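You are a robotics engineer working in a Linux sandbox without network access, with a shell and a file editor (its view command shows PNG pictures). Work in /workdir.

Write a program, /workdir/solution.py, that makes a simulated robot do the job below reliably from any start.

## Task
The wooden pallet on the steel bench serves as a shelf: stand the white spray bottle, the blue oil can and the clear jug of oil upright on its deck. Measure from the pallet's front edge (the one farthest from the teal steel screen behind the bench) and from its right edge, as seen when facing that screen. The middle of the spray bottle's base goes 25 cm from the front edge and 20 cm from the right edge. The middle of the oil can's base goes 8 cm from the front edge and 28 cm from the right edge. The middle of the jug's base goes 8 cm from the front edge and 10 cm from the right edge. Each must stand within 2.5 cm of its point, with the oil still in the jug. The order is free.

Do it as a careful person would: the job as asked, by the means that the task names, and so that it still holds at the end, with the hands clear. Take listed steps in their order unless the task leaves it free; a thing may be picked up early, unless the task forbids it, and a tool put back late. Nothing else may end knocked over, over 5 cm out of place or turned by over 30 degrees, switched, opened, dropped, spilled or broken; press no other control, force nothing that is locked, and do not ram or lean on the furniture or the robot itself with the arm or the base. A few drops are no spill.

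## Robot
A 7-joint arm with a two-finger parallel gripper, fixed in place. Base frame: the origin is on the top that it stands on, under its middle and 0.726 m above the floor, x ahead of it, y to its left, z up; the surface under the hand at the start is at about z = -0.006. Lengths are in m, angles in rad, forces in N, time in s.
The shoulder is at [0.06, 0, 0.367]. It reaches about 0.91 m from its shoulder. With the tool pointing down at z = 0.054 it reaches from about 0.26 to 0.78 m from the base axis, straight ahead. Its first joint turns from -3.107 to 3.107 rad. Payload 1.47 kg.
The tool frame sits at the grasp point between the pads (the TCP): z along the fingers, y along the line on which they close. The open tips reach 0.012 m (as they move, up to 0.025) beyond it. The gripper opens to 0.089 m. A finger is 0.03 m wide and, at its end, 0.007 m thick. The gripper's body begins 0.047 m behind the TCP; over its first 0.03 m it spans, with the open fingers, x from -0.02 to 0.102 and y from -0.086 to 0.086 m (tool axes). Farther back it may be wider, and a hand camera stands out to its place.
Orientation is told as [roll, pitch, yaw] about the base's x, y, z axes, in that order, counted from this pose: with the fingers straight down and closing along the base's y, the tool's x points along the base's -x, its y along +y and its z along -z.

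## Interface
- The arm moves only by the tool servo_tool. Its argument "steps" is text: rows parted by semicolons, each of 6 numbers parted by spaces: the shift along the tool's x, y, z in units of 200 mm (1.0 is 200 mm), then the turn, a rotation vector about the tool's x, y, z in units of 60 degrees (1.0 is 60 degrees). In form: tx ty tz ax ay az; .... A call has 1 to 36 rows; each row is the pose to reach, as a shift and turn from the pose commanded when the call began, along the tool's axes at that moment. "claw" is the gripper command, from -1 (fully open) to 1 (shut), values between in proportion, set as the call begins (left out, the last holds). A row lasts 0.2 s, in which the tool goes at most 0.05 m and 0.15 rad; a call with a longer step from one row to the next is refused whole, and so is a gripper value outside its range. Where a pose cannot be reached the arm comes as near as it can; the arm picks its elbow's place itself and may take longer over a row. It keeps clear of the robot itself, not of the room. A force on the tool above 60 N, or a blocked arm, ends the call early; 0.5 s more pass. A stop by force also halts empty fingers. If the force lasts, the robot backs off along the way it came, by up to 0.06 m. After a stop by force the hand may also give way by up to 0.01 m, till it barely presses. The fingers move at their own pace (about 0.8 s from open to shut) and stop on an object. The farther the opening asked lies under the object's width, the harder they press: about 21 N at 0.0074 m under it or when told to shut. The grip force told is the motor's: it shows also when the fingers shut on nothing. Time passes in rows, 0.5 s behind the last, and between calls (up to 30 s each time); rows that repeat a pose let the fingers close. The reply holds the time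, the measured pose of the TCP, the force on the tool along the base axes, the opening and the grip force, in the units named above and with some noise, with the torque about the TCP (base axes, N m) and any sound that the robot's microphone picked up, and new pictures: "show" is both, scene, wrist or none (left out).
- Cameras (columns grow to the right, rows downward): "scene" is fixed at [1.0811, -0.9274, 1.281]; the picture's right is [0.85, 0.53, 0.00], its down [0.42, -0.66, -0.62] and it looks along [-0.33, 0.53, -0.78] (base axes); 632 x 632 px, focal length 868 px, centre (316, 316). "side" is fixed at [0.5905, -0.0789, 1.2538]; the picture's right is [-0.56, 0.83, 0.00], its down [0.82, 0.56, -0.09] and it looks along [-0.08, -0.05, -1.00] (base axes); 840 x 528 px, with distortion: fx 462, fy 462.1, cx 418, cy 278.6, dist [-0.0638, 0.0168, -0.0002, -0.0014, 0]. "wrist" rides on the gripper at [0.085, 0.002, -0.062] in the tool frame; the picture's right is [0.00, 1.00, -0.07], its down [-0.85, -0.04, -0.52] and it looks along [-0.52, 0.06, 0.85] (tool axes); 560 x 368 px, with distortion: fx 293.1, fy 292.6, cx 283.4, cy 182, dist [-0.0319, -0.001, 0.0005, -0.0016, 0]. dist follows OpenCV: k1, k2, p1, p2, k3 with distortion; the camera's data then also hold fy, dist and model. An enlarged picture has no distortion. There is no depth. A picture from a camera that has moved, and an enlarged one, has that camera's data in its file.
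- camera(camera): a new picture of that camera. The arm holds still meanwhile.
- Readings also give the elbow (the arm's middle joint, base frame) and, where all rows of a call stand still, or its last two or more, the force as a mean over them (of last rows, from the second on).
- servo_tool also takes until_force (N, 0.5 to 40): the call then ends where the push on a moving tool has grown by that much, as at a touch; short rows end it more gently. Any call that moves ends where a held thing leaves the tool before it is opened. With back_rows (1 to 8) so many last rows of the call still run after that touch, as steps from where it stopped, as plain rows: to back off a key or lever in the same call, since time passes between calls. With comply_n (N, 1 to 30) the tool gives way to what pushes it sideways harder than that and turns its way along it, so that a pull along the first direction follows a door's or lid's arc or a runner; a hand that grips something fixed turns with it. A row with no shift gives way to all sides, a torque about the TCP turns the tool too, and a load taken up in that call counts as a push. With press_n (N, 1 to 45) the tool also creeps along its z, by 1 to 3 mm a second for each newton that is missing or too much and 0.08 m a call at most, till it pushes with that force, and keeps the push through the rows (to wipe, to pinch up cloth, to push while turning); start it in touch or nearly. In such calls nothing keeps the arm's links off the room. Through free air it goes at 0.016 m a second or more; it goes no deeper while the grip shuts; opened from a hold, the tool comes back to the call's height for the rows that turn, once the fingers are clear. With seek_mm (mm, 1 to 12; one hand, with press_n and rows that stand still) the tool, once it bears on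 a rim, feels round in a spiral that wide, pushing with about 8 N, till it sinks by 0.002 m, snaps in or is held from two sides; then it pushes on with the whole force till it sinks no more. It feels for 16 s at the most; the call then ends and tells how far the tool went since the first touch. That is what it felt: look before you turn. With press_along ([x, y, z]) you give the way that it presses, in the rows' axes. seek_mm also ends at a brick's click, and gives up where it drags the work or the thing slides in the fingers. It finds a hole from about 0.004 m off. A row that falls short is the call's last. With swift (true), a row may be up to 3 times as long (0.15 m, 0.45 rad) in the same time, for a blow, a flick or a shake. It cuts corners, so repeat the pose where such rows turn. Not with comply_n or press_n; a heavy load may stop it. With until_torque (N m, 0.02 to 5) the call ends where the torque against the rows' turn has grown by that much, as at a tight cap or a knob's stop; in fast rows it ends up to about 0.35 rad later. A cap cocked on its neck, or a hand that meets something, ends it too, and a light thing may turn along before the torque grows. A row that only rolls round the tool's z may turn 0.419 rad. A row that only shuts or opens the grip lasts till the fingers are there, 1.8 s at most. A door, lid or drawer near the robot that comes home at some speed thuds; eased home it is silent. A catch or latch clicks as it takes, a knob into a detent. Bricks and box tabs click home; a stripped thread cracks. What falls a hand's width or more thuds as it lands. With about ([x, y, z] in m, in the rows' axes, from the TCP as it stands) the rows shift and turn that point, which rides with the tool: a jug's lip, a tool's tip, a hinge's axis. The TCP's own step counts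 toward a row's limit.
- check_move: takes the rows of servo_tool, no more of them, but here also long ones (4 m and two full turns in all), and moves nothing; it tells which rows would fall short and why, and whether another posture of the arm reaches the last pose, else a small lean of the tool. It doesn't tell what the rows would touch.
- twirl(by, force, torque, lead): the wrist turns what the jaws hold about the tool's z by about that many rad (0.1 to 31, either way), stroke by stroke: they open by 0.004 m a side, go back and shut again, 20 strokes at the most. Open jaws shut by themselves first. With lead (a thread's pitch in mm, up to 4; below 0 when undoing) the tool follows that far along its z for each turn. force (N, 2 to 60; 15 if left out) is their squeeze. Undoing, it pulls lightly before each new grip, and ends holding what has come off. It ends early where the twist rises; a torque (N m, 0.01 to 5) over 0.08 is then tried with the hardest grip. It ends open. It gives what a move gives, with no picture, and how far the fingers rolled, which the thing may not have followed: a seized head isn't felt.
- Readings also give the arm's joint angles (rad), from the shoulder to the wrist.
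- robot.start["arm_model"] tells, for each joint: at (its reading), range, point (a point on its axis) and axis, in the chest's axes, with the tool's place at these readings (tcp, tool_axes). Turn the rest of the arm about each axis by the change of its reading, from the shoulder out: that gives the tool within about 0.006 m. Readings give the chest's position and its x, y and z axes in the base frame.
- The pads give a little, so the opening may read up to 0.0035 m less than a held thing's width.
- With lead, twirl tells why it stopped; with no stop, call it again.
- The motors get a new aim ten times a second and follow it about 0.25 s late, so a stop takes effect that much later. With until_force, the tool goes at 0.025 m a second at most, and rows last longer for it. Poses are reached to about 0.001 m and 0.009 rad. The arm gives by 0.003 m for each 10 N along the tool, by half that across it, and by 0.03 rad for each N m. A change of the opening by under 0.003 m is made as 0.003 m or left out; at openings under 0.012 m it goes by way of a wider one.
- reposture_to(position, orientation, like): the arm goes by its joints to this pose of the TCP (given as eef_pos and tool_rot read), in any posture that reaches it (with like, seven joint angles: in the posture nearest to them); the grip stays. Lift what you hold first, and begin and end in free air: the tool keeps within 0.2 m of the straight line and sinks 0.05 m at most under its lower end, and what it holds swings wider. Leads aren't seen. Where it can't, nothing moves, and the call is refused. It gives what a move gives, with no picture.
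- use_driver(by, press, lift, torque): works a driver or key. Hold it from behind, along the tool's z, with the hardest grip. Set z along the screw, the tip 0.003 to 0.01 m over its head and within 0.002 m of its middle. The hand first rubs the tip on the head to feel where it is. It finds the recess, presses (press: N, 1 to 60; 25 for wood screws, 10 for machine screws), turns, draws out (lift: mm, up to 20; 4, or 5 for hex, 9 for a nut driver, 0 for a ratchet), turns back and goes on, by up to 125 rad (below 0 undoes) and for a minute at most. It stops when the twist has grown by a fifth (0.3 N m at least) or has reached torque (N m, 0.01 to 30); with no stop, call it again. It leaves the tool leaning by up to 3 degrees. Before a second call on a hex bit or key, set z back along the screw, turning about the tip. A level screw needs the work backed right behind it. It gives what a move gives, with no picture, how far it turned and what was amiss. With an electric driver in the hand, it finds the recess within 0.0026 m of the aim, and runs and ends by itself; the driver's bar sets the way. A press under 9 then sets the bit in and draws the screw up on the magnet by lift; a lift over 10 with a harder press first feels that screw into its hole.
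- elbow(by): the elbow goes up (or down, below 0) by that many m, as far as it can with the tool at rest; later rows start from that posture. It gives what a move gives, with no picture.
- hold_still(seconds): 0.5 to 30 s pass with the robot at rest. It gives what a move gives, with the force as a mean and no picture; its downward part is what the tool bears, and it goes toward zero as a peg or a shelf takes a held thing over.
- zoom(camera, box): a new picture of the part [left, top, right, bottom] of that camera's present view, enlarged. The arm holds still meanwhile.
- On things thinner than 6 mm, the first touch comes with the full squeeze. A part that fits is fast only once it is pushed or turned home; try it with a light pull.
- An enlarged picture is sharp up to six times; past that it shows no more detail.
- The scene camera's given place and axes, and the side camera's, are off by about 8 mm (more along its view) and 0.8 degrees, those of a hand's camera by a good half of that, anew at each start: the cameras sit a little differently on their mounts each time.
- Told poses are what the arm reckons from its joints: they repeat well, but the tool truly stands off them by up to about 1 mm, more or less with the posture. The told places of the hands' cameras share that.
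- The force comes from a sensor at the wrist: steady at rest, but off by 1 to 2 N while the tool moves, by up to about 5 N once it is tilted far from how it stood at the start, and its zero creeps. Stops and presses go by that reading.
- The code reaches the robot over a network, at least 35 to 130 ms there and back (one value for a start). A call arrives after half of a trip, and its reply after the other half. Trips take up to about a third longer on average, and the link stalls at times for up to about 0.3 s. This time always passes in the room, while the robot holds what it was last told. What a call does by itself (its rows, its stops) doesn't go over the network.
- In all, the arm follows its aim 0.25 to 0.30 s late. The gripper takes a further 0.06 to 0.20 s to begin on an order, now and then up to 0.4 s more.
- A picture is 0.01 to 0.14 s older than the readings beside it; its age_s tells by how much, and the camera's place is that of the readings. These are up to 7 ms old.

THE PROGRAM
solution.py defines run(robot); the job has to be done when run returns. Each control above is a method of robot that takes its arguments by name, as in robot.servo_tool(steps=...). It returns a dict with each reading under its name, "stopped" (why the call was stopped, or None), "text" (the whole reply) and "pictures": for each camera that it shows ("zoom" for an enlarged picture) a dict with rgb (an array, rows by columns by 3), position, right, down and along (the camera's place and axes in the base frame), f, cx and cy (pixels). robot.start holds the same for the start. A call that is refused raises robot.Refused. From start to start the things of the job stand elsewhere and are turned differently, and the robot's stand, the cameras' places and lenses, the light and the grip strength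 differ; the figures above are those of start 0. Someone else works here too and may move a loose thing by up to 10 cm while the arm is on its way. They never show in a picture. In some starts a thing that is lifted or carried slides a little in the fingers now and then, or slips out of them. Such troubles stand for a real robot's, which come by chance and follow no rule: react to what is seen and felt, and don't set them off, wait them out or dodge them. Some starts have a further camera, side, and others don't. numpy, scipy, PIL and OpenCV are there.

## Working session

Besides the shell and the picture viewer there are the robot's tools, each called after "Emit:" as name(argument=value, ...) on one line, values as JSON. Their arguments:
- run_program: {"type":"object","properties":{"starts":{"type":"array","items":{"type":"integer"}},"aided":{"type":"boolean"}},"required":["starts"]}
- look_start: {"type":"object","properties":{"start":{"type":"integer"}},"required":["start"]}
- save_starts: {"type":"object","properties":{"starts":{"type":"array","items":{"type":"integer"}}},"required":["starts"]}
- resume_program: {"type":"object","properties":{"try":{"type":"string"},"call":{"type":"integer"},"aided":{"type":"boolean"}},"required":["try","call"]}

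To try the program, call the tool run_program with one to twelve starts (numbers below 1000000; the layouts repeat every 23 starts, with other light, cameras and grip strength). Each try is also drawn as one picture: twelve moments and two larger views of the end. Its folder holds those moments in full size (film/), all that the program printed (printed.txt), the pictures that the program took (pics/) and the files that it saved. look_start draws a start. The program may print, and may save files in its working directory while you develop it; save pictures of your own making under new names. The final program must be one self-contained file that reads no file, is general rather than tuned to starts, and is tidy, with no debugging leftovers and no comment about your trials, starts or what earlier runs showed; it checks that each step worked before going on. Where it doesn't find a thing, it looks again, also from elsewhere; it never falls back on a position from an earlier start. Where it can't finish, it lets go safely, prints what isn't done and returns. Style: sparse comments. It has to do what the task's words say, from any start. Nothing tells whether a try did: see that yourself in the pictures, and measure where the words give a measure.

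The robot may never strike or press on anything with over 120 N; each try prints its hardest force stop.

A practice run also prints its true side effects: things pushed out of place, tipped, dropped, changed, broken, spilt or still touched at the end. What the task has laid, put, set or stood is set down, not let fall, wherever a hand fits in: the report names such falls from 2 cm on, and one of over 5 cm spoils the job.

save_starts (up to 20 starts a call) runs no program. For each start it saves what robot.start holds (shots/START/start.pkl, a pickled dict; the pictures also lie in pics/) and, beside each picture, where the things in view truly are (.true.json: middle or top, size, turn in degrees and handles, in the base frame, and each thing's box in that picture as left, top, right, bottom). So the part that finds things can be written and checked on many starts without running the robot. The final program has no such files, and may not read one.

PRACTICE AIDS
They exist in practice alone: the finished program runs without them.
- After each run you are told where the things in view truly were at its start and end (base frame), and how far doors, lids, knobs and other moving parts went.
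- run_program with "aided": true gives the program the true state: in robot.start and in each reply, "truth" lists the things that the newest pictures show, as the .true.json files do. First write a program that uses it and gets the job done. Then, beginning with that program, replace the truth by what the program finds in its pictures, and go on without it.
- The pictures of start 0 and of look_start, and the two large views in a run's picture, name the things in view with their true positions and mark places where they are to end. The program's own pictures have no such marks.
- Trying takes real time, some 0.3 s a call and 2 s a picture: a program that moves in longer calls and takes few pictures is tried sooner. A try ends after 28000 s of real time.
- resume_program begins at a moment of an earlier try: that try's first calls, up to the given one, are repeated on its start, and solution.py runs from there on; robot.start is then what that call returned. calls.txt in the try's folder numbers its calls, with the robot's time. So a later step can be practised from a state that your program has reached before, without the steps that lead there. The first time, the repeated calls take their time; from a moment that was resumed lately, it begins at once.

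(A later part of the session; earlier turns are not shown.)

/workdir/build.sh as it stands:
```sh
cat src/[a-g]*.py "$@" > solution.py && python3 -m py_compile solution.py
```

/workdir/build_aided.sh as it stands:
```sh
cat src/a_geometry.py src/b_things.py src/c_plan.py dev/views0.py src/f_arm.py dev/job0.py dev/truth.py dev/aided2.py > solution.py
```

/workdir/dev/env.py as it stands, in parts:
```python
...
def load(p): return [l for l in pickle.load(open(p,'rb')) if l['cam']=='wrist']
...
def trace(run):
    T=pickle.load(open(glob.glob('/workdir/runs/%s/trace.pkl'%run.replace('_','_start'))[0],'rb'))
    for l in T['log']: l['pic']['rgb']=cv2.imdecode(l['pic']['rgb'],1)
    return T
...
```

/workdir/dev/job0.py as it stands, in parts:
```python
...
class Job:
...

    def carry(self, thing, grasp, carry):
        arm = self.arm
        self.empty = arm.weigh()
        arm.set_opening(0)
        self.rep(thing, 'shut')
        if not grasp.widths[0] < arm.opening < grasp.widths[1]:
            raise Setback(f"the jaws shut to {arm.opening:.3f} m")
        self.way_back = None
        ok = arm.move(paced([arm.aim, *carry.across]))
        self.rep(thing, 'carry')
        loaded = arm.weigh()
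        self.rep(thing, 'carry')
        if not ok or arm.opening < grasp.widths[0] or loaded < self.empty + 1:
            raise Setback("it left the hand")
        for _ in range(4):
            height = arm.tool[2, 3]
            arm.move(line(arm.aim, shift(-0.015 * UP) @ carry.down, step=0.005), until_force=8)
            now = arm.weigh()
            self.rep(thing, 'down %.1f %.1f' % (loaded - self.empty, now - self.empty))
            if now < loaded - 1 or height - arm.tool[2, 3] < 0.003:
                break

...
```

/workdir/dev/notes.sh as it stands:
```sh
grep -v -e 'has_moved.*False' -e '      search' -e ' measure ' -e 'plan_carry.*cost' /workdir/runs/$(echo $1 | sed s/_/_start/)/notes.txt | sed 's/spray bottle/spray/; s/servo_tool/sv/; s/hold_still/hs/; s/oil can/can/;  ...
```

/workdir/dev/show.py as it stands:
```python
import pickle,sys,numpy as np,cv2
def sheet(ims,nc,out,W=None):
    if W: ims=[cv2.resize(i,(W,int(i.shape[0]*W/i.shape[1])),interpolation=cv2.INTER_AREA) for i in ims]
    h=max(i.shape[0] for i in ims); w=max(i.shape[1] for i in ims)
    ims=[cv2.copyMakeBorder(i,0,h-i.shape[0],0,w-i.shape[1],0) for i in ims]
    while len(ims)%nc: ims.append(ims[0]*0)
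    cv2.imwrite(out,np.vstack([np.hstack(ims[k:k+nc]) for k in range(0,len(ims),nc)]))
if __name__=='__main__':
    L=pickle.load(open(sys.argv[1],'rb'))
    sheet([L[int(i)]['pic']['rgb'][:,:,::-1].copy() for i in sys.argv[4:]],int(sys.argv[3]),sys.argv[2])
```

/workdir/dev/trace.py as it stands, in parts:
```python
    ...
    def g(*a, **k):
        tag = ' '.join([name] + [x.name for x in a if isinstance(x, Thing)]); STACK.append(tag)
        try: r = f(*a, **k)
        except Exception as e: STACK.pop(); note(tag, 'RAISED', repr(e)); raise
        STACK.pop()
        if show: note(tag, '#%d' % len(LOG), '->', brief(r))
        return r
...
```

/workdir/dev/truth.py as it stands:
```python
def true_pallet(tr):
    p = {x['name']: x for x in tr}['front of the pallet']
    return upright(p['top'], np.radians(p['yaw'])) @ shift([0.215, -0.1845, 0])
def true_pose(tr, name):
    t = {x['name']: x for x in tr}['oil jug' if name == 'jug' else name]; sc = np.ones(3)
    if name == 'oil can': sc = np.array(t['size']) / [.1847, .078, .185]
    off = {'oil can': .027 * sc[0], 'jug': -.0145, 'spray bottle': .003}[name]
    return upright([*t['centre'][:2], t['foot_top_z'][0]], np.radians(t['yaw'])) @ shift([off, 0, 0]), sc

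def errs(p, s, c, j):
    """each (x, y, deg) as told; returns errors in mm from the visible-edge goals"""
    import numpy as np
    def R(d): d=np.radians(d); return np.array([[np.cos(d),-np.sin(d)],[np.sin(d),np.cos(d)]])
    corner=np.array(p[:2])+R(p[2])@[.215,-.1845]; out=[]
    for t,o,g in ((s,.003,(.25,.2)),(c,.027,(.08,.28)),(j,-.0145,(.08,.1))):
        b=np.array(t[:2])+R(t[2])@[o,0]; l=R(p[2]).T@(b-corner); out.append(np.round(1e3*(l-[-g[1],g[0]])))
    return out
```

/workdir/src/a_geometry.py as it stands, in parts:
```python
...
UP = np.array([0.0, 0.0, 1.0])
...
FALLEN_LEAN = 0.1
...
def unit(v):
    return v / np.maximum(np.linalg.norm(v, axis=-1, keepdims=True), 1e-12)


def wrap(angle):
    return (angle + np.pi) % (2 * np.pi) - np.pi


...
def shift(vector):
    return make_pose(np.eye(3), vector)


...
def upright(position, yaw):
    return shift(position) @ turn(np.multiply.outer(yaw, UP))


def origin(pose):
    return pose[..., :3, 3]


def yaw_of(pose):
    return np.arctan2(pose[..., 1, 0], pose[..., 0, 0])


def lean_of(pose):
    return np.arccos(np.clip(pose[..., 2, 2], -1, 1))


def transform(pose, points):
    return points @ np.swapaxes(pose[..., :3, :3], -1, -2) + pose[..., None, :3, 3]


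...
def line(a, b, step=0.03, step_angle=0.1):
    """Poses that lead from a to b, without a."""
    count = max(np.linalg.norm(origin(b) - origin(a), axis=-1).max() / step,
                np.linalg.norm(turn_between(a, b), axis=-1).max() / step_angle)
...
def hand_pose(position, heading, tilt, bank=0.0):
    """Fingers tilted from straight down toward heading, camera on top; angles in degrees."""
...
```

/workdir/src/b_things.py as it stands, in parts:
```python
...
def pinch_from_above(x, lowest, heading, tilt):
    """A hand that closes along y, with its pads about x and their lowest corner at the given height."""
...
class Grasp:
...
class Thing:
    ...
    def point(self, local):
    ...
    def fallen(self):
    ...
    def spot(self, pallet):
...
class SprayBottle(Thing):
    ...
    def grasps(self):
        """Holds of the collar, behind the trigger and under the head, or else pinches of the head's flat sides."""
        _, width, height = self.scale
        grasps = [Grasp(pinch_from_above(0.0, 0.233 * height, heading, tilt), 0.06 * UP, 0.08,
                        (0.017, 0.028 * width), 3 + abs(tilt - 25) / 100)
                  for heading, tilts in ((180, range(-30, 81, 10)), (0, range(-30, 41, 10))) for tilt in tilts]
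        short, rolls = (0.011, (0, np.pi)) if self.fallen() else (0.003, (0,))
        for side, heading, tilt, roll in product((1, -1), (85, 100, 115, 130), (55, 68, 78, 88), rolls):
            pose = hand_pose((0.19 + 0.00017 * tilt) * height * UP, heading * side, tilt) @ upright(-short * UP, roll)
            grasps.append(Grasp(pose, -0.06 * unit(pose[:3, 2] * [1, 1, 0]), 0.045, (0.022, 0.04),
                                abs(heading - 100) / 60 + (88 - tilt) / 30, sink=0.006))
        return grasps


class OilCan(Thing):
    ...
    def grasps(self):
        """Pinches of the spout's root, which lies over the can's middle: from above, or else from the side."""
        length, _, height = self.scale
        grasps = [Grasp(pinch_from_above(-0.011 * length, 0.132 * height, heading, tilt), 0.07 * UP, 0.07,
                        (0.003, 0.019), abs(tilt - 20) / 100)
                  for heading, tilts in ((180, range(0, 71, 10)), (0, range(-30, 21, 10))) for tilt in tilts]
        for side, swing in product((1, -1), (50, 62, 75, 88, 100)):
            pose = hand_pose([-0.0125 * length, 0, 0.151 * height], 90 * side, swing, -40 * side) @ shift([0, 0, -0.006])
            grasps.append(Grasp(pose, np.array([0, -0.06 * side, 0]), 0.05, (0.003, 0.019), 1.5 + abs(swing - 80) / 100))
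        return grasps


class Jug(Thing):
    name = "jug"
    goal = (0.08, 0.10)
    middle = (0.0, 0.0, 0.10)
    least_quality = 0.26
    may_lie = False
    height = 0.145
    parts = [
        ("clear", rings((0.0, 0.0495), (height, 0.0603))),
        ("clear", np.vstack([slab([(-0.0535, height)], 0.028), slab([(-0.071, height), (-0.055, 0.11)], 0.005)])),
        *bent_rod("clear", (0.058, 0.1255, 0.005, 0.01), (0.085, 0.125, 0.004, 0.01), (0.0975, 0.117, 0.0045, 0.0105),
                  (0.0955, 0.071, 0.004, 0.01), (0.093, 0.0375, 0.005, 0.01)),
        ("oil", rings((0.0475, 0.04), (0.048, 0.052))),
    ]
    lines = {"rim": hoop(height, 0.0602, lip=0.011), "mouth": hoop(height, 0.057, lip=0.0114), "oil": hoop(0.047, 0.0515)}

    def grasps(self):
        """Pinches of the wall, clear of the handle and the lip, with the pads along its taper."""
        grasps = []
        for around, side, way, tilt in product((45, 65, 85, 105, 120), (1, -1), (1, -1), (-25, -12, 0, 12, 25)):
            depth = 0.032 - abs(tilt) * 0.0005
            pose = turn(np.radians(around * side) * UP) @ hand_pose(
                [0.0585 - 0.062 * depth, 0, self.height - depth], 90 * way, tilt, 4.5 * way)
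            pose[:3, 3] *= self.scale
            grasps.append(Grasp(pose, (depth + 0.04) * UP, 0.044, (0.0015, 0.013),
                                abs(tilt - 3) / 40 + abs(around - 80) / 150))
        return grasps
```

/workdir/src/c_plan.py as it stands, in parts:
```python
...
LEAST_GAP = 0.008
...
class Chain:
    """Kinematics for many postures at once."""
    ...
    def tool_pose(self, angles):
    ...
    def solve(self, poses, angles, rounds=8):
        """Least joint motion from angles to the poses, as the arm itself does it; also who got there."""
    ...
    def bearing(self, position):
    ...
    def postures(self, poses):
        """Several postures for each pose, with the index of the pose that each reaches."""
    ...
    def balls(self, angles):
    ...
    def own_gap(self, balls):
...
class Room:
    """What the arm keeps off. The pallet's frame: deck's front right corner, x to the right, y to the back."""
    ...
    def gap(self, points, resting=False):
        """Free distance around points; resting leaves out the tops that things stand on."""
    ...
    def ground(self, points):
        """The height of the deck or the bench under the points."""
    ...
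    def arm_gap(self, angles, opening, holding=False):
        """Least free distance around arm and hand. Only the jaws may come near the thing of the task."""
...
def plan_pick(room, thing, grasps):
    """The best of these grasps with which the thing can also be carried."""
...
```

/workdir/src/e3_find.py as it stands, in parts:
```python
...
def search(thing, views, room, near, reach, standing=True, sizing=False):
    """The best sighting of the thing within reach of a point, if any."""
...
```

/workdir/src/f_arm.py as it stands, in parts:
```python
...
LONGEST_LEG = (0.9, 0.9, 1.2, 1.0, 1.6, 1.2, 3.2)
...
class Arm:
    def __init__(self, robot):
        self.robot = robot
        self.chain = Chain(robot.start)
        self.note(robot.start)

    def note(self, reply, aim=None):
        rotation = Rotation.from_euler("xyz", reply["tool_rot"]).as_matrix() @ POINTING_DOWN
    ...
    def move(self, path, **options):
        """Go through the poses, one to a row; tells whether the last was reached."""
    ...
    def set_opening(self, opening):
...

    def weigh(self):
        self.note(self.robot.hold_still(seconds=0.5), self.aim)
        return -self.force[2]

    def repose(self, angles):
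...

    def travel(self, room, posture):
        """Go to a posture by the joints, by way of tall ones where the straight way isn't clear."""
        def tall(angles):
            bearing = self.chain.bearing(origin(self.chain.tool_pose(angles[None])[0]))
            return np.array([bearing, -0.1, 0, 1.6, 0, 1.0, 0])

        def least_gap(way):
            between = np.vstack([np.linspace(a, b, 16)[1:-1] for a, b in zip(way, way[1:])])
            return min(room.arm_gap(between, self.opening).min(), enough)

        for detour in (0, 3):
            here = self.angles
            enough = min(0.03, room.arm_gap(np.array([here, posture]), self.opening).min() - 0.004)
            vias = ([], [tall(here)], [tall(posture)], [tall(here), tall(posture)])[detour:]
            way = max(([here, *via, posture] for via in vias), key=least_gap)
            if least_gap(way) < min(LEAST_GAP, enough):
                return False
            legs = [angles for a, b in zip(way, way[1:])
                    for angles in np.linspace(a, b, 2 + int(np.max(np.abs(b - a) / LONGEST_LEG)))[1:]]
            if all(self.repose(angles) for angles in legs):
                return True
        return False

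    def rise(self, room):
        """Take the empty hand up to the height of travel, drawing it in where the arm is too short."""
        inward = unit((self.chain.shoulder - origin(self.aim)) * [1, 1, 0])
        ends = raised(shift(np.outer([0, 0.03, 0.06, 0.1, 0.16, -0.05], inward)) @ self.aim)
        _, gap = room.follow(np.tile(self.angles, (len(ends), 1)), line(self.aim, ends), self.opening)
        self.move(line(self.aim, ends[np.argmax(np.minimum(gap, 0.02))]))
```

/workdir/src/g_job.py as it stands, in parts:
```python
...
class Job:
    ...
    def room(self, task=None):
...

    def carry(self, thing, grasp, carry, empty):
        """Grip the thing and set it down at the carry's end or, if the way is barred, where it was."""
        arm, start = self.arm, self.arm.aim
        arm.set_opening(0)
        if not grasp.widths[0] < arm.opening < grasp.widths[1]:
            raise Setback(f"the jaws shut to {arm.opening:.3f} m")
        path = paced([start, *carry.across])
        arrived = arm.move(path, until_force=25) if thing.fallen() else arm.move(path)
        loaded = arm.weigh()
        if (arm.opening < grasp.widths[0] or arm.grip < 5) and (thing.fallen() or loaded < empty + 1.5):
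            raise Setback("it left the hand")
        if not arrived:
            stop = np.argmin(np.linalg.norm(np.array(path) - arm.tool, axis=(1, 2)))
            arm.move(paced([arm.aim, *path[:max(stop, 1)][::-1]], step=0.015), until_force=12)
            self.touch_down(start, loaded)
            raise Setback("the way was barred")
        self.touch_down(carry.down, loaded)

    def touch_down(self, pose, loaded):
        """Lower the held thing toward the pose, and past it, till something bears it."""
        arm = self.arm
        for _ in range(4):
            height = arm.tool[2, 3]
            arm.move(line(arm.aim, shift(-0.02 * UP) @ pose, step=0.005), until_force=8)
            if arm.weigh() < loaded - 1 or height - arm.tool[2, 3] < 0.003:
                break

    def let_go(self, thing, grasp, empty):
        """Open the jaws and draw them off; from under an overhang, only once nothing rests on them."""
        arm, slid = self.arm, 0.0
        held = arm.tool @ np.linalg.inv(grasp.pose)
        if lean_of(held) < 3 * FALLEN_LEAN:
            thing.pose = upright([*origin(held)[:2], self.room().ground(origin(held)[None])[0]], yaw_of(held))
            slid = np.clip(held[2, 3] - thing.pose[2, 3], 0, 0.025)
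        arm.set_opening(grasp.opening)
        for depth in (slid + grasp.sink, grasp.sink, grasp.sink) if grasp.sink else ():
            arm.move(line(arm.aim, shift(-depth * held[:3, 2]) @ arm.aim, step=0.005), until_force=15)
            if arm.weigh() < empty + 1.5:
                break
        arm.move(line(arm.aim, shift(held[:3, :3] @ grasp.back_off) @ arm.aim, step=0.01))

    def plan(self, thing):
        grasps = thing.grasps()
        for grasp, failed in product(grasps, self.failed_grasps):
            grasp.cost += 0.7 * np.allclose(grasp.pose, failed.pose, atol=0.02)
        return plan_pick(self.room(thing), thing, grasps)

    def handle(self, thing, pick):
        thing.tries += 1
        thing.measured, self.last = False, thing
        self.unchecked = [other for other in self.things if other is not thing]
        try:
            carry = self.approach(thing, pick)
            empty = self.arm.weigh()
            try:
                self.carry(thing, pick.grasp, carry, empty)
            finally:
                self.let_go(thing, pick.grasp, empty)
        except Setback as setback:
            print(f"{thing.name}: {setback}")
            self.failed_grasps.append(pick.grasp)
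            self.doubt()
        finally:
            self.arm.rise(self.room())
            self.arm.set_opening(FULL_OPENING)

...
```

View /workdir/v/a.png

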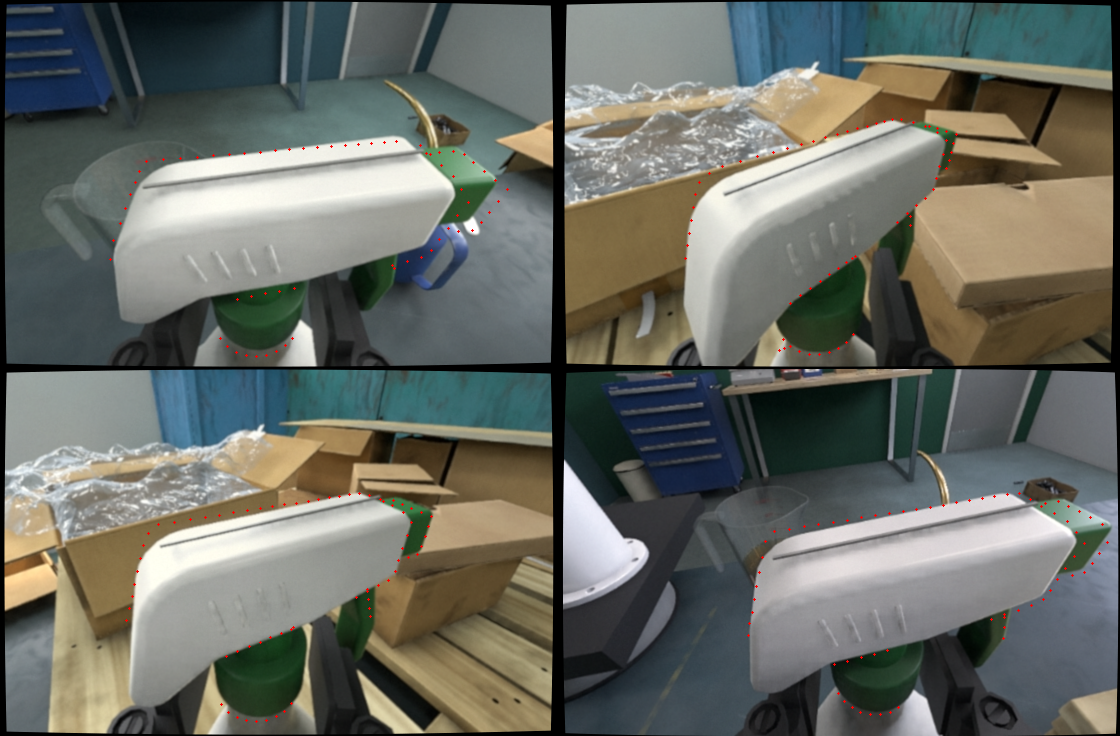

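```bash
cd /workdir && python3 - <<'E'
p='src/g_job.py'; s=open(p).read()
s=s.replace("def carry(self, thing, grasp, carry, empty):","def carry(self, thing, grasp, carry):")
s=s.replace("""        arm, start = self.arm, self.arm.aim
""","""        arm = self.arm
        start, empty = arm.aim, arm.weigh(tare=True)
""")
s=s.replace("        loaded = arm.weigh()\n","        loaded = arm.weigh(tare=arrived)\n")
s=s.replace("""            empty = self.arm.weigh()
            try:
                self.carry(thing, pick.grasp, carry, empty)
            finally:
                self.let_go(thing, pick.grasp, empty)
""","""            try:
                self.carry(thing, pick.grasp, carry)
            finally:
                self.let_go(thing, pick.grasp)
""")
a=s.index("    def let_go("); b=s.index("    def plan(")
s=s[:a]+'''    def let_go(self, thing, grasp):
        """Open the jaws and draw them off; under an overhang they first go down, by as much as it has slid."""
        arm, slid = self.arm, 0.0
        held = arm.tool @ np.linalg.inv(grasp.pose)
        if lean_of(held) < 3 * FALLEN_LEAN:
            thing.pose = upright([*origin(held)[:2], self.room().ground(origin(held)[None])[0]], yaw_of(held))
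            slid = np.clip(held[2, 3] - thing.pose[2, 3], 0, 0.025)
        arm.set_opening(grasp.opening)
        if grasp.sink:
            arm.move(line(arm.aim, shift(-(slid + grasp.sink) * held[:3, 2]) @ arm.aim, step=0.005), until_force=15)
            arm.give_way()
        arm.move(line(arm.aim, shift(held[:3, :3] @ grasp.back_off) @ arm.aim, step=0.01))

'''+s[b:]
open(p,'w').write(s)

p='src/f_arm.py'; s=open(p).read()
s=s.replace('''    def weigh(self):
        self.note(self.robot.hold_still(seconds=0.5), self.aim)
        return -self.force[2]
''','''    def weigh(self, tare=False):
        self.note(self.robot.hold_still(seconds=0.5), self.aim)
        if tare:
            self.tare = self.force
        return -self.force[2]

    def give_way(self):
        """Step aside till nothing leans on the open jaws any more."""
        across = unit(self.aim[:3, 1] * [1, 1, 0])
        for _ in range(14):
            self.weigh()
            push = (self.force - self.tare) @ across
            if abs(push) < 0.55:
                break
            self.move([shift(0.004 * np.sign(push) * across) @ self.aim])
''')
s=s.replace('''        self.note(robot.start)
''','''        self.note(robot.start)
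        self.tare = self.force
''')
open(p,'w').write(s)

p='src/b_things.py'; s=open(p).read()
a=s.index('''        """Pinches of the spout's root'''); b=s.index("class Jug")
s=s[:a]+'''        """Holds of the handle, with one finger through it, or else pinches of the spout's root."""
        length, _, height = self.scale
        grasps = [Grasp(pinch_from_above(-0.011 * length, 0.132 * height, heading, tilt), 0.07 * UP, 0.07,
                        (0.003, 0.019), 2 + abs(tilt - 20) / 100)
                  for heading, tilts in ((180, range(0, 71, 10)), (0, range(-30, 21, 10))) for tilt in tilts]
        rolls = (0, np.pi) if self.fallen() else (0,)
        for side, tilt, roll, deeper in product((1, -1), (58, 68, 78, 88, 98), rolls, (-0.003, -0.012)):
            inward, back_off = upright(deeper * UP, roll), np.array([0, -0.06 * side, 0])
            cost = abs(88 - tilt) / 30 - 80 * deeper
            handle = hand_pose([0.0622 * length, 0, (0.04 + 0.0003 * tilt) * height], 90 * side, tilt)
            spout = hand_pose([-0.0125 * length, 0, 0.151 * height], 90 * side, tilt, -40 * side)
            grasps += [Grasp(handle @ inward, back_off, 0.016, (0.0005, 0.012), cost, sink=0.002),
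                       Grasp(spout @ inward, back_off, 0.05, (0.003, 0.019), cost + 4)]
        return grasps


'''+s[b:]
s=s.replace('''            pose = hand_pose((0.19 + 0.00017 * tilt) * height * UP, heading * side, tilt) @ upright(-short * UP, roll)
            grasps.append(Grasp(pose, -0.06 * unit(pose[:3, 2] * [1, 1, 0]), 0.045, (0.022, 0.04),
                                abs(heading - 100) / 60 + (88 - tilt) / 30, sink=0.006))
''','''            pose = hand_pose([0.0015, 0, (0.19 + 0.00017 * tilt) * height], heading * side, tilt)
            grasps.append(Grasp(pose @ upright(-short * UP, roll), -0.06 * unit(pose[:3, 2] * [1, 1, 0]), 0.045,
                                (0.022, 0.04), abs(heading - 110) / 60 + (88 - tilt) / 18, sink=0.006))
''').replace("(0.017, 0.028 * width), 3 + abs","(0.017, 0.028 * width), 4 + abs")
open(p,'w').write(s)
E
cat dev/tplan.py | head -40; time OMP_NUM_THREADS=1 python3 dev/tplan.py 2>&1 | cut -c1-220
```

```text
import pickle,json,time,sys
exec(''.join(open(f'/workdir/src/{f}.py').read() for f in ['a_geometry','b_things','c_plan']))
np.set_printoptions(precision=2,suppress=True,linewidth=170)
exec(open('/workdir/dev/truth.py').read())
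for i in ([int(a) for a in sys.argv[1:]] or range(23)):
    s=pickle.load(open(f'shots/{i}/start.pkl','rb')); ch=Chain(s)
    tr=json.load(open(f'shots/{i}/pics/000_scene.true.json'))['things']
    things=[SprayBottle(),OilCan(),Jug()]; pal=true_pallet(tr)
    for t in things: t.pose,t.scale=true_pose(tr,t.name)
    for t in things:
        t0=time.time(); room=Room(ch,pal,things,t); p=plan_pick(room,t,t.grasps())
        if p:
            z=p.grasp.pose[:3,2]
            print(i,t.name[:3],'%.2f'%p.cost,'az%4.0f t%3.0f'%(np.degrees(np.arctan2(z[1],z[0])),np.degrees(np.arccos(-z[2]))),'%.1fs'%(time.time()-t0),end=' | ' if t.name!='jug' else '\n')
        else: print(i,t.name,'NONE','%.1fs'%(time.time()-t0))
        t.pose=upright(t.spot(pal),ch.bearing(t.spot(pal))+np.pi)
0 spr 1.31 az 100 t 88 3.4s | 0 oil 3.33 az  90 t 68 1.5s | 0 jug 1.00 az  25 t 13 2.7s
1 spr 1.59 az -85 t 88 3.9s | 1 oil can NONE 0.1s
1 jug 1.04 az  25 t 13 3.1s
2 spr 2.74 az -85 t 78 3.4s | 2 oil 5.74 az  82 t 81 1.3s | 2 jug 0.39 az -95 t  5 2.7s
3 spr 1.65 az-115 t 78 3.2s | 3 oil 4.62 az  90 t 58 1.3s | 3 jug 1.38 az  95 t  5 3.8s
4 spr 1.75 az 115 t 88 4.4s | 4 oil 4.64 az 180 t 50 3.2s | 4 jug 1.69 az  -5 t 25 3.2s
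5 spr 1.85 az 115 t 88 3.8s | 5 oil 3.11 az  90 t 68 2.4s | 5 jug 1.55 az  15 t 25 3.0s
6 spr 2.01 az 100 t 88 4.4s | 6 oil 6.40 az  82 t 81 3.5s | 6 jug 1.01 az  25 t 13 3.9s
7 spr 2.35 az-100 t 78 4.0s | 7 oil 5.23 az 180 t 60 2.5s | 7 jug 0.84 az -95 t  5 3.7s
8 spr 2.02 az-100 t 78 3.7s | 8 oil 2.83 az 180 t 20 2.1s | 8 jug 0.31 az -95 t  5 2.9s
9 spr 1.36 az-100 t 88 4.1s | 9 oil 3.77 az  90 t 58 1.4s | 9 jug 1.02 az  75 t  5 3.5s
10 spr 1.50 az-100 t 88 4.0s | 10 oil 6.11 az  68 t 66 0.9s | 10 jug 0.49 az  95 t  5 3.2s
11 spr 2.84 az-115 t 78 4.4s | 11 oil 3.08 az  -0 t 20 2.1s | 11 jug 1.20 az  25 t 13 3.1s
12 spr 1.12 az 115 t 88 3.9s | 12 oil 5.92 az  75 t 73 1.3s | 12 jug 0.37 az  95 t  5 3.0s
13 spr 1.76 az 100 t 88 3.4s | 13 oil 6.71 az  68 t 66 1.0s | 13 jug 0.25 az  95 t  5 2.8s
14 spr 1.90 az-115 t 78 3.4s | 14 oil 4.63 az  90 t 58 1.0s | 14 jug 0.29 az -95 t  5 2.6s
15 spr 1.45 az 100 t 88 3.6s | 15 oil 2.96 az  90 t 58 1.8s | 15 jug 1.21 az   5 t 13 3.2s
16 spr 2.05 az-115 t 78 4.2s | 16 oil 3.15 az  90 t 58 1.9s | 16 jug 0.57 az  95 t  5 3.2s
17 spr 2.17 az 130 t 88 2.9s | 17 oil 6.34 az  90 t  0 3.4s | 17 jug 0.72 az  95 t  5 3.3s
18 spr 1.93 az 115 t 88 4.2s | 18 oil 3.54 az 180 t 50 3.4s | 18 jug 0.92 az  25 t 13 3.0s
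19 spr 1.08 az 115 t 88 3.7s | 19 oil 5.62 az  75 t 73 1.1s | 19 jug 0.26 az  95 t  5 2.7s
20 spr 1.22 az 100 t 88 3.3s | 20 oil 2.43 az  90 t 68 1.4s | 20 jug 0.96 az  25 t 13 2.9s
21 spr 1.14 az 115 t 88 3.5s | 21 oil 2.66 az  90 t 58 1.9s | 21 jug 1.55 az  15 t 25 3.2s
22 spr 2.67 az-100 t 68 3.7s | 22 oil 5.03 az  90 t 58 1.2s | 22 jug 0.50 az  95 t  5 2.8s
real	4m1.993s
user	3m55.690s
sys	0m6.172s
```

```bash
cd /workdir && cat > dev/tcan.py <<'E'
import pickle,json,time,sys
exec(''.join(open(f'/workdir/src/{f}.py').read() for f in ['a_geometry','b_things','c_plan']))
np.set_printoptions(precision=2,suppress=True,linewidth=170)
exec(open('/workdir/dev/truth.py').read())
STRETCHED_ELBOW=float(sys.argv[1])
for i in ([int(a) for a in sys.argv[2:]] or range(23)):
    s=pickle.load(open(f'shots/{i}/start.pkl','rb')); ch=Chain(s)
    tr=json.load(open(f'shots/{i}/pics/000_scene.true.json'))['things']
    things=[SprayBottle(),OilCan(),Jug()]; pal=true_pallet(tr)
    for t in things: t.pose,t.scale=true_pose(tr,t.name)
    t=things[0]; t.pose=upright(t.spot(pal),ch.bearing(t.spot(pal))+np.pi)
    t=things[1]; room=Room(ch,pal,things,t); h=t.point((.062,0,.066))
    G=[]
    for side,tilt,dh in product((1,-1),(50,58,68,78,88),(-20,0,20)):
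        G.append(Grasp(hand_pose([.0622*t.scale[0],0,(.04+.0003*tilt)*t.scale[2]],90*side+dh,tilt)@shift(-.005*UP),np.array([0,-.05*side,0]),.016,(0,1),0)); G[-1].n=(side,tilt,dh)
    idx,ang=ch.postures(t.pose@np.array([g.pose for g in G])); gap=room.arm_gap(ang,.016) if len(idx) else np.array([-1])
    p=plan_pick(room,t,G)
    print(i,'handle %.3f spout %.3f'%(np.linalg.norm(h-ch.shoulder),np.linalg.norm(t.point((-.012,0,.151))-ch.shoulder)),'rel bearing %.0f'%np.degrees(wrap(ch.bearing(h)-yaw_of(t.pose))),'in pallet',transform(room.into_pallet,h[None])[0,:2],'reach',len(set(idx)),'gap %.3f'%gap.max(),p and ('%.2f'%p.cost,p.grasp.n))
E
OMP_NUM_THREADS=1 python3 dev/tcan.py 0.6 1 2 4 6 7 8 10 11 12 13 17 18 19 22 14 3
```

```text
1 handle 0.972 spout 0.956 rel bearing 93 in pallet [-0.51 -0.16] reach 0 gap -1.000 None
2 handle 0.749 spout 0.702 rel bearing 74 in pallet [-0.17 -0.04] reach 15 gap -0.006 None
4 handle 0.691 spout 0.647 rel bearing 79 in pallet [-0.1 -0.1] reach 15 gap 0.037 ('1.74', (1, 50, 0))
6 handle 0.683 spout 0.656 rel bearing 92 in pallet [-0.04 -0.15] reach 15 gap 0.035 ('4.02', (1, 50, 20))
7 handle 0.710 spout 0.690 rel bearing 97 in pallet [-0.09 -0.23] reach 15 gap 0.033 ('2.58', (1, 50, -20))
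8 handle 0.659 spout 0.611 rel bearing 77 in pallet [-0.16 -0.02] reach 15 gap -0.014 None
10 handle 0.781 spout 0.743 rel bearing 82 in pallet [-0.19 -0.02] reach 15 gap -0.014 None
11 handle 0.556 spout 0.510 rel bearing 81 in pallet [-0.03 -0.15] reach 19 gap 0.036 ('1.94', (1, 50, 0))
12 handle 0.770 spout 0.741 rel bearing 88 in pallet [-0.25 -0.2 ] reach 15 gap 0.033 ('1.70', (1, 50, -20))
13 handle 0.834 spout 0.806 rel bearing 87 in pallet [-0.51 -0.14] reach 15 gap 0.036 ('3.24', (1, 50, -20))
17 handle 0.480 spout 0.424 rel bearing 76 in pallet [-0.6  -0.11] reach 27 gap 0.009 None
18 handle 0.689 spout 0.655 rel bearing 86 in pallet [-0.15 -0.16] reach 15 gap 0.035 ('2.05', (1, 50, -20))
19 handle 0.879 spout 0.848 rel bearing 83 in pallet [-0.48 -0.12] reach 15 gap 0.034 ('4.45', (1, 68, -20))
22 handle 0.779 spout 0.743 rel bearing 82 in pallet [-0.26 -0.14] reach 15 gap 0.036 ('1.88', (1, 50, -20))
14 handle 0.804 spout 0.782 rel bearing 93 in pallet [-0.32 -0.19] reach 15 gap 0.038 ('1.47', (1, 50, 0))
3 handle 0.764 spout 0.736 rel bearing 88 in pallet [-0.25 -0.1 ] reach 15 gap 0.035 ('1.74', (1, 50, 0))
```

```bash
cd /workdir && python3 - <<'E'
p='src/b_things.py'; s=open(p).read()
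a=s.index('''        rolls = (0, np.pi) if self.fallen() else (0,)
        for side, tilt, roll, deeper'''); b=s.index("class Jug")
s=s[:a]+'''        for side, tilt, roll in product((1, -1), (50, 60, 70, 80, 90, 100), (0, np.pi) if self.fallen() else (0,)):
            handle = hand_pose([0.0622 * length, 0, (0.052 + 0.0002 * tilt) * height], 90 * side, tilt)
            grasps.append(Grasp(handle @ upright(-0.006 * UP, roll), -0.05 * handle[:3, 2], 0.016, (0.0005, 0.012),
                                abs(90 - tilt) / 30, sink=0.002))
            spout = hand_pose([-0.0125 * length, 0, 0.151 * height], 90 * side, tilt, -40 * side)
            grasps.append(Grasp(spout @ upright(-0.004 * UP, roll), np.array([0, -0.06 * side, 0]), 0.05, (0.003, 0.019),
                                7 + abs(90 - tilt) / 30))
        return grasps


'''+s[b:]
s=s.replace("(0.003, 0.019), 2 + abs(tilt - 20)","(0.003, 0.019), 4 + abs(tilt - 20)")
open(p,'w').write(s)
E
sh build.sh dev/trace.py
```

```text
(no output)
```

Emit:
run_program(starts=[1003], aided=true)

```text
start 1003: the program ran to its end; ended at 292 s after 136 calls; force stops 0; side effects: none; picture: runs/017_start1003/film.png
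truly, at the start (base frame, m): spray bottle middle [0.496, 0.336, 0.126], turned -140.0 degrees; front of the pallet top [0.789, 0.178, 0.121], turned -135.0 degrees; oil can middle [0.536, 0.583, 0.087], turned -49.0 degrees; oil jug middle [0.301, 0.392, 0.063], turned -137.0 degrees; spray bottle trigger middle [0.524, 0.359, 0.216], turned to -0.0 degrees (shut 0.0, open 20.0)
truly, at the end (base frame, m): spray bottle middle [0.824, 0.12, 0.256], turned 162.0 degrees; front of the pallet top [0.789, 0.178, 0.121], turned -135.0 degrees; oil can middle [0.75, 0.324, 0.217], turned -72.0 degrees; oil jug middle [0.618, 0.173, 0.193], turned 165.0 degrees; spray bottle trigger middle [0.859, 0.109, 0.346], turned to -0.0 degrees (shut 0.0, open 20.0); lined carton right flap middle [0.946, 0.285, 0.228], turned to 256.0 degrees (shut 0.0, open 256.0); lined carton near flap middle [0.873, 0.546, 0.266], turned to 186.0 degrees (shut 0.0, open 186.0); paper wrapper middle [0.897, 0.42, 0.156], its own corners [[0.876, 0.375, 0.158], [0.932, 0.451, 0.158], [0.919, 0.465, 0.15], [0.856, 0.392, 0.15]], 29% lying open; paper wrapper middle [0.885, 0.431, 0.136], its own corners [[0.906, 0.475, 0.14], [0.847, 0.401, 0.14], [0.865, 0.384, 0.129], [0.925, 0.459, 0.13]], 30% lying open; paper wrapper middle [0.92, 0.402, 0.157], its own corners [[0.943, 0.446, 0.161], [0.884, 0.371, 0.161], [0.899, 0.357, 0.149], [0.96, 0.43, 0.148]], 28% lying open; paper wrapper middle [0.911, 0.409, 0.136], its own corners [[0.89, 0.364, 0.14], [0.949, 0.439, 0.14], [0.931, 0.455, 0.128], [0.871, 0.38, 0.131]], 29% lying open; paper wrapper middle [0.932, 0.391, 0.136], its own corners [[0.954, 0.436, 0.14], [0.895, 0.361, 0.14], [0.912, 0.345, 0.129], [0.972, 0.42, 0.131]], 28% lying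 open; paper wrapper middle [0.968, 0.362, 0.156], its own corners [[0.947, 0.317, 0.159], [1.003, 0.393, 0.158], [0.99, 0.407, 0.151], [0.927, 0.334, 0.151]], 28% lying open; loose paper wrapper middle [0.683, 0.412, 0.0], its own corners [[0.7, 0.459, -0.005], [0.647, 0.379, -0.005], [0.676, 0.36, -0.009], [0.729, 0.44, -0.007]], 38% lying open; paper wrapper middle [0.958, 0.371, 0.136], its own corners [[0.936, 0.326, 0.142], [0.994, 0.401, 0.141], [0.979, 0.415, 0.129], [0.918, 0.341, 0.129]], 29% lying open; paper wrapper middle [0.991, 0.343, 0.156], its own corners [[1.013, 0.388, 0.16], [0.955, 0.313, 0.159], [0.969, 0.298, 0.146], [1.031, 0.371, 0.148]], 29% lying open
truly, parts that move: spray bottle trigger turns from 0 (shut) to 20 (open) degrees: -0 at the start, -0 to -0 on the way, -0 at the end; flapped carton left flap turns from 0 (shut) to 130 (open) degrees: 130 at the start, 130 to 130 on the way, 130 at the end; flapped carton right flap turns from 0 (shut) to 178 (open) degrees: 178 at the start, 178 to 178 on the way, 178 at the end; lined carton right flap turns from 0 (shut) to 256 (open) degrees: 256 at the start, 256 to 256 on the way, 256 at the end; lined carton near flap turns from 0 (shut) to 186 (open) degrees: 186 at the start, 186 to 186 on the way, 186 at the end; small carton near flap turns from 0 (shut) to 172 (open) degrees: 172 at the start, 172 to 172 on the way, 172 at the end
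spray bottle: there is no clear way to it
The spray bottle stands 2 mm from its point.
The oil can stands 1 mm from its point.
The jug stands 1 mm from its point.
```

```bash
cd /workdir && sh dev/notes.sh 017_1003 | grep -v -e jug -e 'search' -e 'approach spray sv' -e STOPPED.*asked -e 'touch_down sv' | awk '$1>60' | sed 's/M \[[^]]*\]//' | cut -c1-130 | head -70
```

```text
 80.8 plan spray #14 -> cost 1.80 [0.003 0.003 0.206] [-0.413 -0.887 -0.208]
 80.8 approach spray RAISED Setback('there is no clear way to it')
 121.7 plan spray #20 -> cost 1.93 [0.002 0.003 0.206] [-0.17 -0.963 -0.208]
 151.4 carry spray hs [0.495, 0.3305, 0.1948] w 0.0451 g 0.0 F [0.3, -0.4, 0.3]  ([0.496, 0.336, 0.126], -0.009, 0)
 153.1 carry spray sv [0.4953, 0.3305, 0.1953] w 0.0318 g 24.0 F [1.9, 0.6, 1.4]  ([0.496, 0.335, 0.126], -0.009, 0)
 157.1 carry spray sv [0.8199, 0.1174, 0.354] w 0.0318 g 24.1 F [0.1, 0.1, -7.8]  ([0.824, 0.12, 0.285], 0.15, 0)
 158.3 carry spray hs [0.8199, 0.1173, 0.3544] w 0.0318 g 23.7 F [0.3, -0.3, -7.4]  ([0.824, 0.12, 0.285], 0.15, 0)
 161.8 touch_down hs [0.82, 0.1182, 0.325] w 0.0318 g 23.8 F [0.0, -0.2, -3.8]  ([0.824, 0.12, 0.256], 0.121, 0)
 163.3 let_go spray sv [0.8196, 0.1182, 0.3248] w 0.0444 g 0.0 F [-1.0, 0.3, 0.9]  ([0.824, 0.12, 0.256], 0.121, 0)
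 164.4 let_go spray sv [0.8202, 0.1169, 0.3183] w 0.0448 g 0.1 F [0.1, -0.3, 0.7]  ([0.824, 0.12, 0.256], 0.121, 0)
 165.5 let_go spray hs [0.82, 0.1172, 0.3186] w 0.0448 g 0.1 F [0.4, -0.4, 0.5]  ([0.824, 0.12, 0.256], 0.121, 0)
 167.4 let_go spray sv [0.7908, 0.065, 0.3193] w 0.0448 g 0.1 F [0.2, -0.2, 0.5]  ([0.824, 0.12, 0.256], 0.121, 0)
 177.2 plan can #25 -> cost 3.24 [ 0.065 -0.005 0.069] [ 0. 0.766 -0.643]
 188.8 approach can sv [0.5675, 0.4832, 0.0897] w 0.0889 g 0.0 F [0.2, 0.2, 0.3]  ([0.536, 0.583, 0.087], -0.009, 0)
 191.9 approach can sv [0.5672, 0.4829, 0.0896] w 0.0168 g 0.0 F [0.1, -0.3, 0.4]  ([0.536, 0.583, 0.087], -0.009, 0)
 194.5 approach can sv [0.5959, 0.5085, 0.0577] w 0.0168 g 0.0 F [0.2, -0.5, 0.6]  ([0.536, 0.583, 0.087], -0.009, 0)
 196.8 carry can hs [0.5957, 0.5085, 0.0578] w 0.0168 g 0.1 F [0.0, -0.5, 0.4]  ([0.536, 0.583, 0.087], -0.009, 0)
 198.5 carry can sv [0.5954, 0.5088, 0.0578] w 0.0038 g 22.1 F [-0.5, 0.6, 0.5]  ([0.537, 0.583, 0.087], -0.009, 0)
 203.2 carry can sv [0.7747, 0.2337, 0.2184] w 0.0035 g 22.0 F [0.1, -0.1, -6.9]  ([0.751, 0.326, 0.24], 0.141, 2)
 204.4 carry can hs [0.7748, 0.2333, 0.2181] w 0.0038 g 22.1 F [0.2, -0.2, -7.1]  ([0.751, 0.326, 0.239], 0.14, 2)
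 207.8 touch_down hs [0.7745, 0.2332, 0.1942] w 0.0035 g 22.2 F [0.6, -0.8, -3.4]  ([0.751, 0.325, 0.217], 0.12, 1)
 210.0 let_go can sv [0.7745, 0.2335, 0.1927] w 0.0161 g 0.2 F [0.2, -0.3, 0.6]  ([0.75, 0.324, 0.217], 0.121, 0)
 211.1 let_go can sv [0.7741, 0.2329, 0.1835] w 0.0161 g 0.0 F [0.0, -0.4, 0.5]  ([0.75, 0.324, 0.217], 0.121, 0)
 212.2 let_go can hs [0.7739, 0.2328, 0.1831] w 0.0161 g 0.0 F [0.1, -0.4, 0.5]  ([0.75, 0.324, 0.217], 0.121, 0)
 213.9 let_go can sv [0.7369, 0.2231, 0.2151] w 0.0161 g 0.1 F [0.1, -0.2, 0.3]  ([0.75, 0.324, 0.217], 0.121, 0)
 255.3 touch_down hs [0.6124, 0.1177, 0.2323] w 0.0056 g 23.6 F [0.1, -0.2, -2.5]  ([0.618, 0.173, 0.193], 0.121, 0)
```

```bash
cd /workdir && grep -c REFUSED runs/01[5-7]*/notes.txt | grep -v ':0'; cat > /tmp/t.py <<'E'
exec(open('dev/env.py').read())
for run,k in (('017_1003',14),('016_1003',32)):
    T=trace(run); ch=Chain(T['start']); things=[SprayBottle(),OilCan(),Jug()]
    for t,(p,s) in zip(things,T['log'][k]['things']): t.pose,t.scale=p,s
    here=T['log'][k-1]['q']; pal=T['cal'][2]; t=things[0]
    pick=plan_pick(Room(ch,pal,things,t),t,t.grasps()); room=Room(ch,pal,things); post=pick.posture
    def tall(a): return np.array([ch.bearing(origin(ch.tool_pose(a[None])[0])), -0.1, 0, 1.6, 0, 1.0, 0])
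    print(here,post,origin(ch.tool_pose(np.array([here,post]))),room.arm_gap(np.array([here,post]),.089))
    for via in ([], [tall(here)], [tall(post)], [tall(here), tall(post)]):
        way=[here,*via,post]; B=np.vstack([np.linspace(a,b,16)[1:-1] for a,b in zip(way,way[1:])]); g=room.arm_gap(B,.089); i=g.argmin()
        print(len(via),i,g[i].round(3),ch.own_gap(ch.balls(B[i:i+1])),origin(ch.tool_pose(B[i:i+1])))
E
OMP_NUM_THREADS=1 python3 /tmp/t.py
```

```text
[ 1.48 -0.57  0.08  2.58 -0.75  0.88  0.87] [-1.07  1.22  1.6   2.03  0.16  0.88 -1.56] [[0.17 0.38 0.38]
 [0.51 0.27 0.4 ]] [0.07 0.15]
0 8 -0.014 [0.17] [[0.26 0.35 0.14]]
1 25 -0.006 [0.16] [[0.44 0.38 0.27]]
1 22 -0.013 [0.17] [[0.51 0.31 0.22]]
2 36 -0.013 [0.17] [[0.51 0.31 0.22]]
[ 0.33 -0.15  0.09  2.2  -0.74  0.67  0.61] [ 0.51  0.32 -0.25  2.49  0.11 -1.19  0.04] [[0.57 0.16 0.41]
 [0.62 0.13 0.4 ]] [0.06 0.03]
0 11 -0.007 [0.1] [[0.63 0.19 0.38]]
1 25 0.009 [0.11] [[0.67 0.15 0.42]]
1 25 0.01 [0.11] [[0.68 0.14 0.42]]
2 39 0.01 [0.11] [[0.68 0.14 0.42]]
```

```bash
cd /workdir && python3 - <<'E'
p='src/f_arm.py'; s=open(p).read()
a=s.index('''    def travel('''); b=s.index("    def rise(")
s=s[:a]+'''    def travel(self, room, posture):
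        """Go to a posture by the joints, by way of higher ones where the straight way isn't clear."""
        def higher(angles):
            tool = self.chain.tool_pose(angles[None])
            lift = 0.2 * UP + (self.chain.shoulder - origin(tool[0])) * [0.1, 0.1, 0]
            return [self.chain.solve(shift(lift) @ tool, angles[None])[0][0],
                    np.array([self.chain.bearing(origin(tool[0])), -0.1, 0, 1.6, 0, 1.0, 0])]

        def least_gap(way):
            between = np.vstack([np.linspace(a, b, 16)[1:] for a, b in zip(way, way[1:])])
            return min(room.arm_gap(between, self.opening).min(), enough)

        for fewest_stops in (0, 3):
            here = self.angles
            enough = min(0.03, room.arm_gap(np.array([here, posture]), self.opening).min() - 0.004)
            stops = higher(here) + higher(posture)[::-1]
            ways = [[here, *via, posture] for count in range(fewest_stops, 5) for via in combinations(stops, count)]
            way = max(ways, key=least_gap)
            if least_gap(way) < min(LEAST_GAP, enough):
                return False
            legs = [angles for a, b in zip(way, way[1:])
                    for angles in np.linspace(a, b, 2 + int(np.max(np.abs(b - a) / LONGEST_LEG)))[1:]]
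            if all(self.repose(angles) for angles in legs):
                return True
        return False

'''+s[b:]
open(p,'w').write(s)
E
sh build.sh dev/trace.py; cat > dev/sum.py <<'E'
import re,glob,sys,numpy as np
def P(l): return [np.array(eval(x)) for x in re.findall(r'\[[^]]*\]',l)]
for f in sorted(glob.glob('/workdir/runs/%s_*/notes.txt'%sys.argv[1])):
    L=open(f).read().split('\n'); out=[]
    for i,l in enumerate(L):
        m=re.search(r' plan (\w+).*cost ([\d.]+) \[(.*?)\] \[(.*?)\]',l)
        if m:
            o=[float(x) for x in m[3].split()]; z=[float(x) for x in m[4].split()]; seg=[]
            for x in L[i+1:]:
                if ' plan ' in x: break
                seg.append(x)
            w=[x.split(' w ')[1].split()[0] for x in seg if re.search('carry .*servo_tool',x)]
            g=[P(x)[0][2] for x in seg if re.search('carry .*servo_tool',x)]; td=[P(x)[0][2] for x in seg if 'touch_down hold' in x]
            sl='%.0f'%(1e3*((td[-1]-g[0]+.05)%.13-.05)) if td else '-'
            out.append('%s c%s x%.0f t%.0f w%s slid %s give %d'%(m[1],m[2],1e3*o[0],np.degrees(np.arccos(-z[2])),'/'.join('%.1f'%(1e3*float(x)) for x in w),sl,sum(bool(re.search('let_go .*hold',x)) for x in seg)))
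        if 'REFUSED' in l or 'HEARD' in l: out.append(l.strip()[:60])
    print(f.split('/')[-2][9:],' | '.join(out))
E
```

```text
(no output)
```

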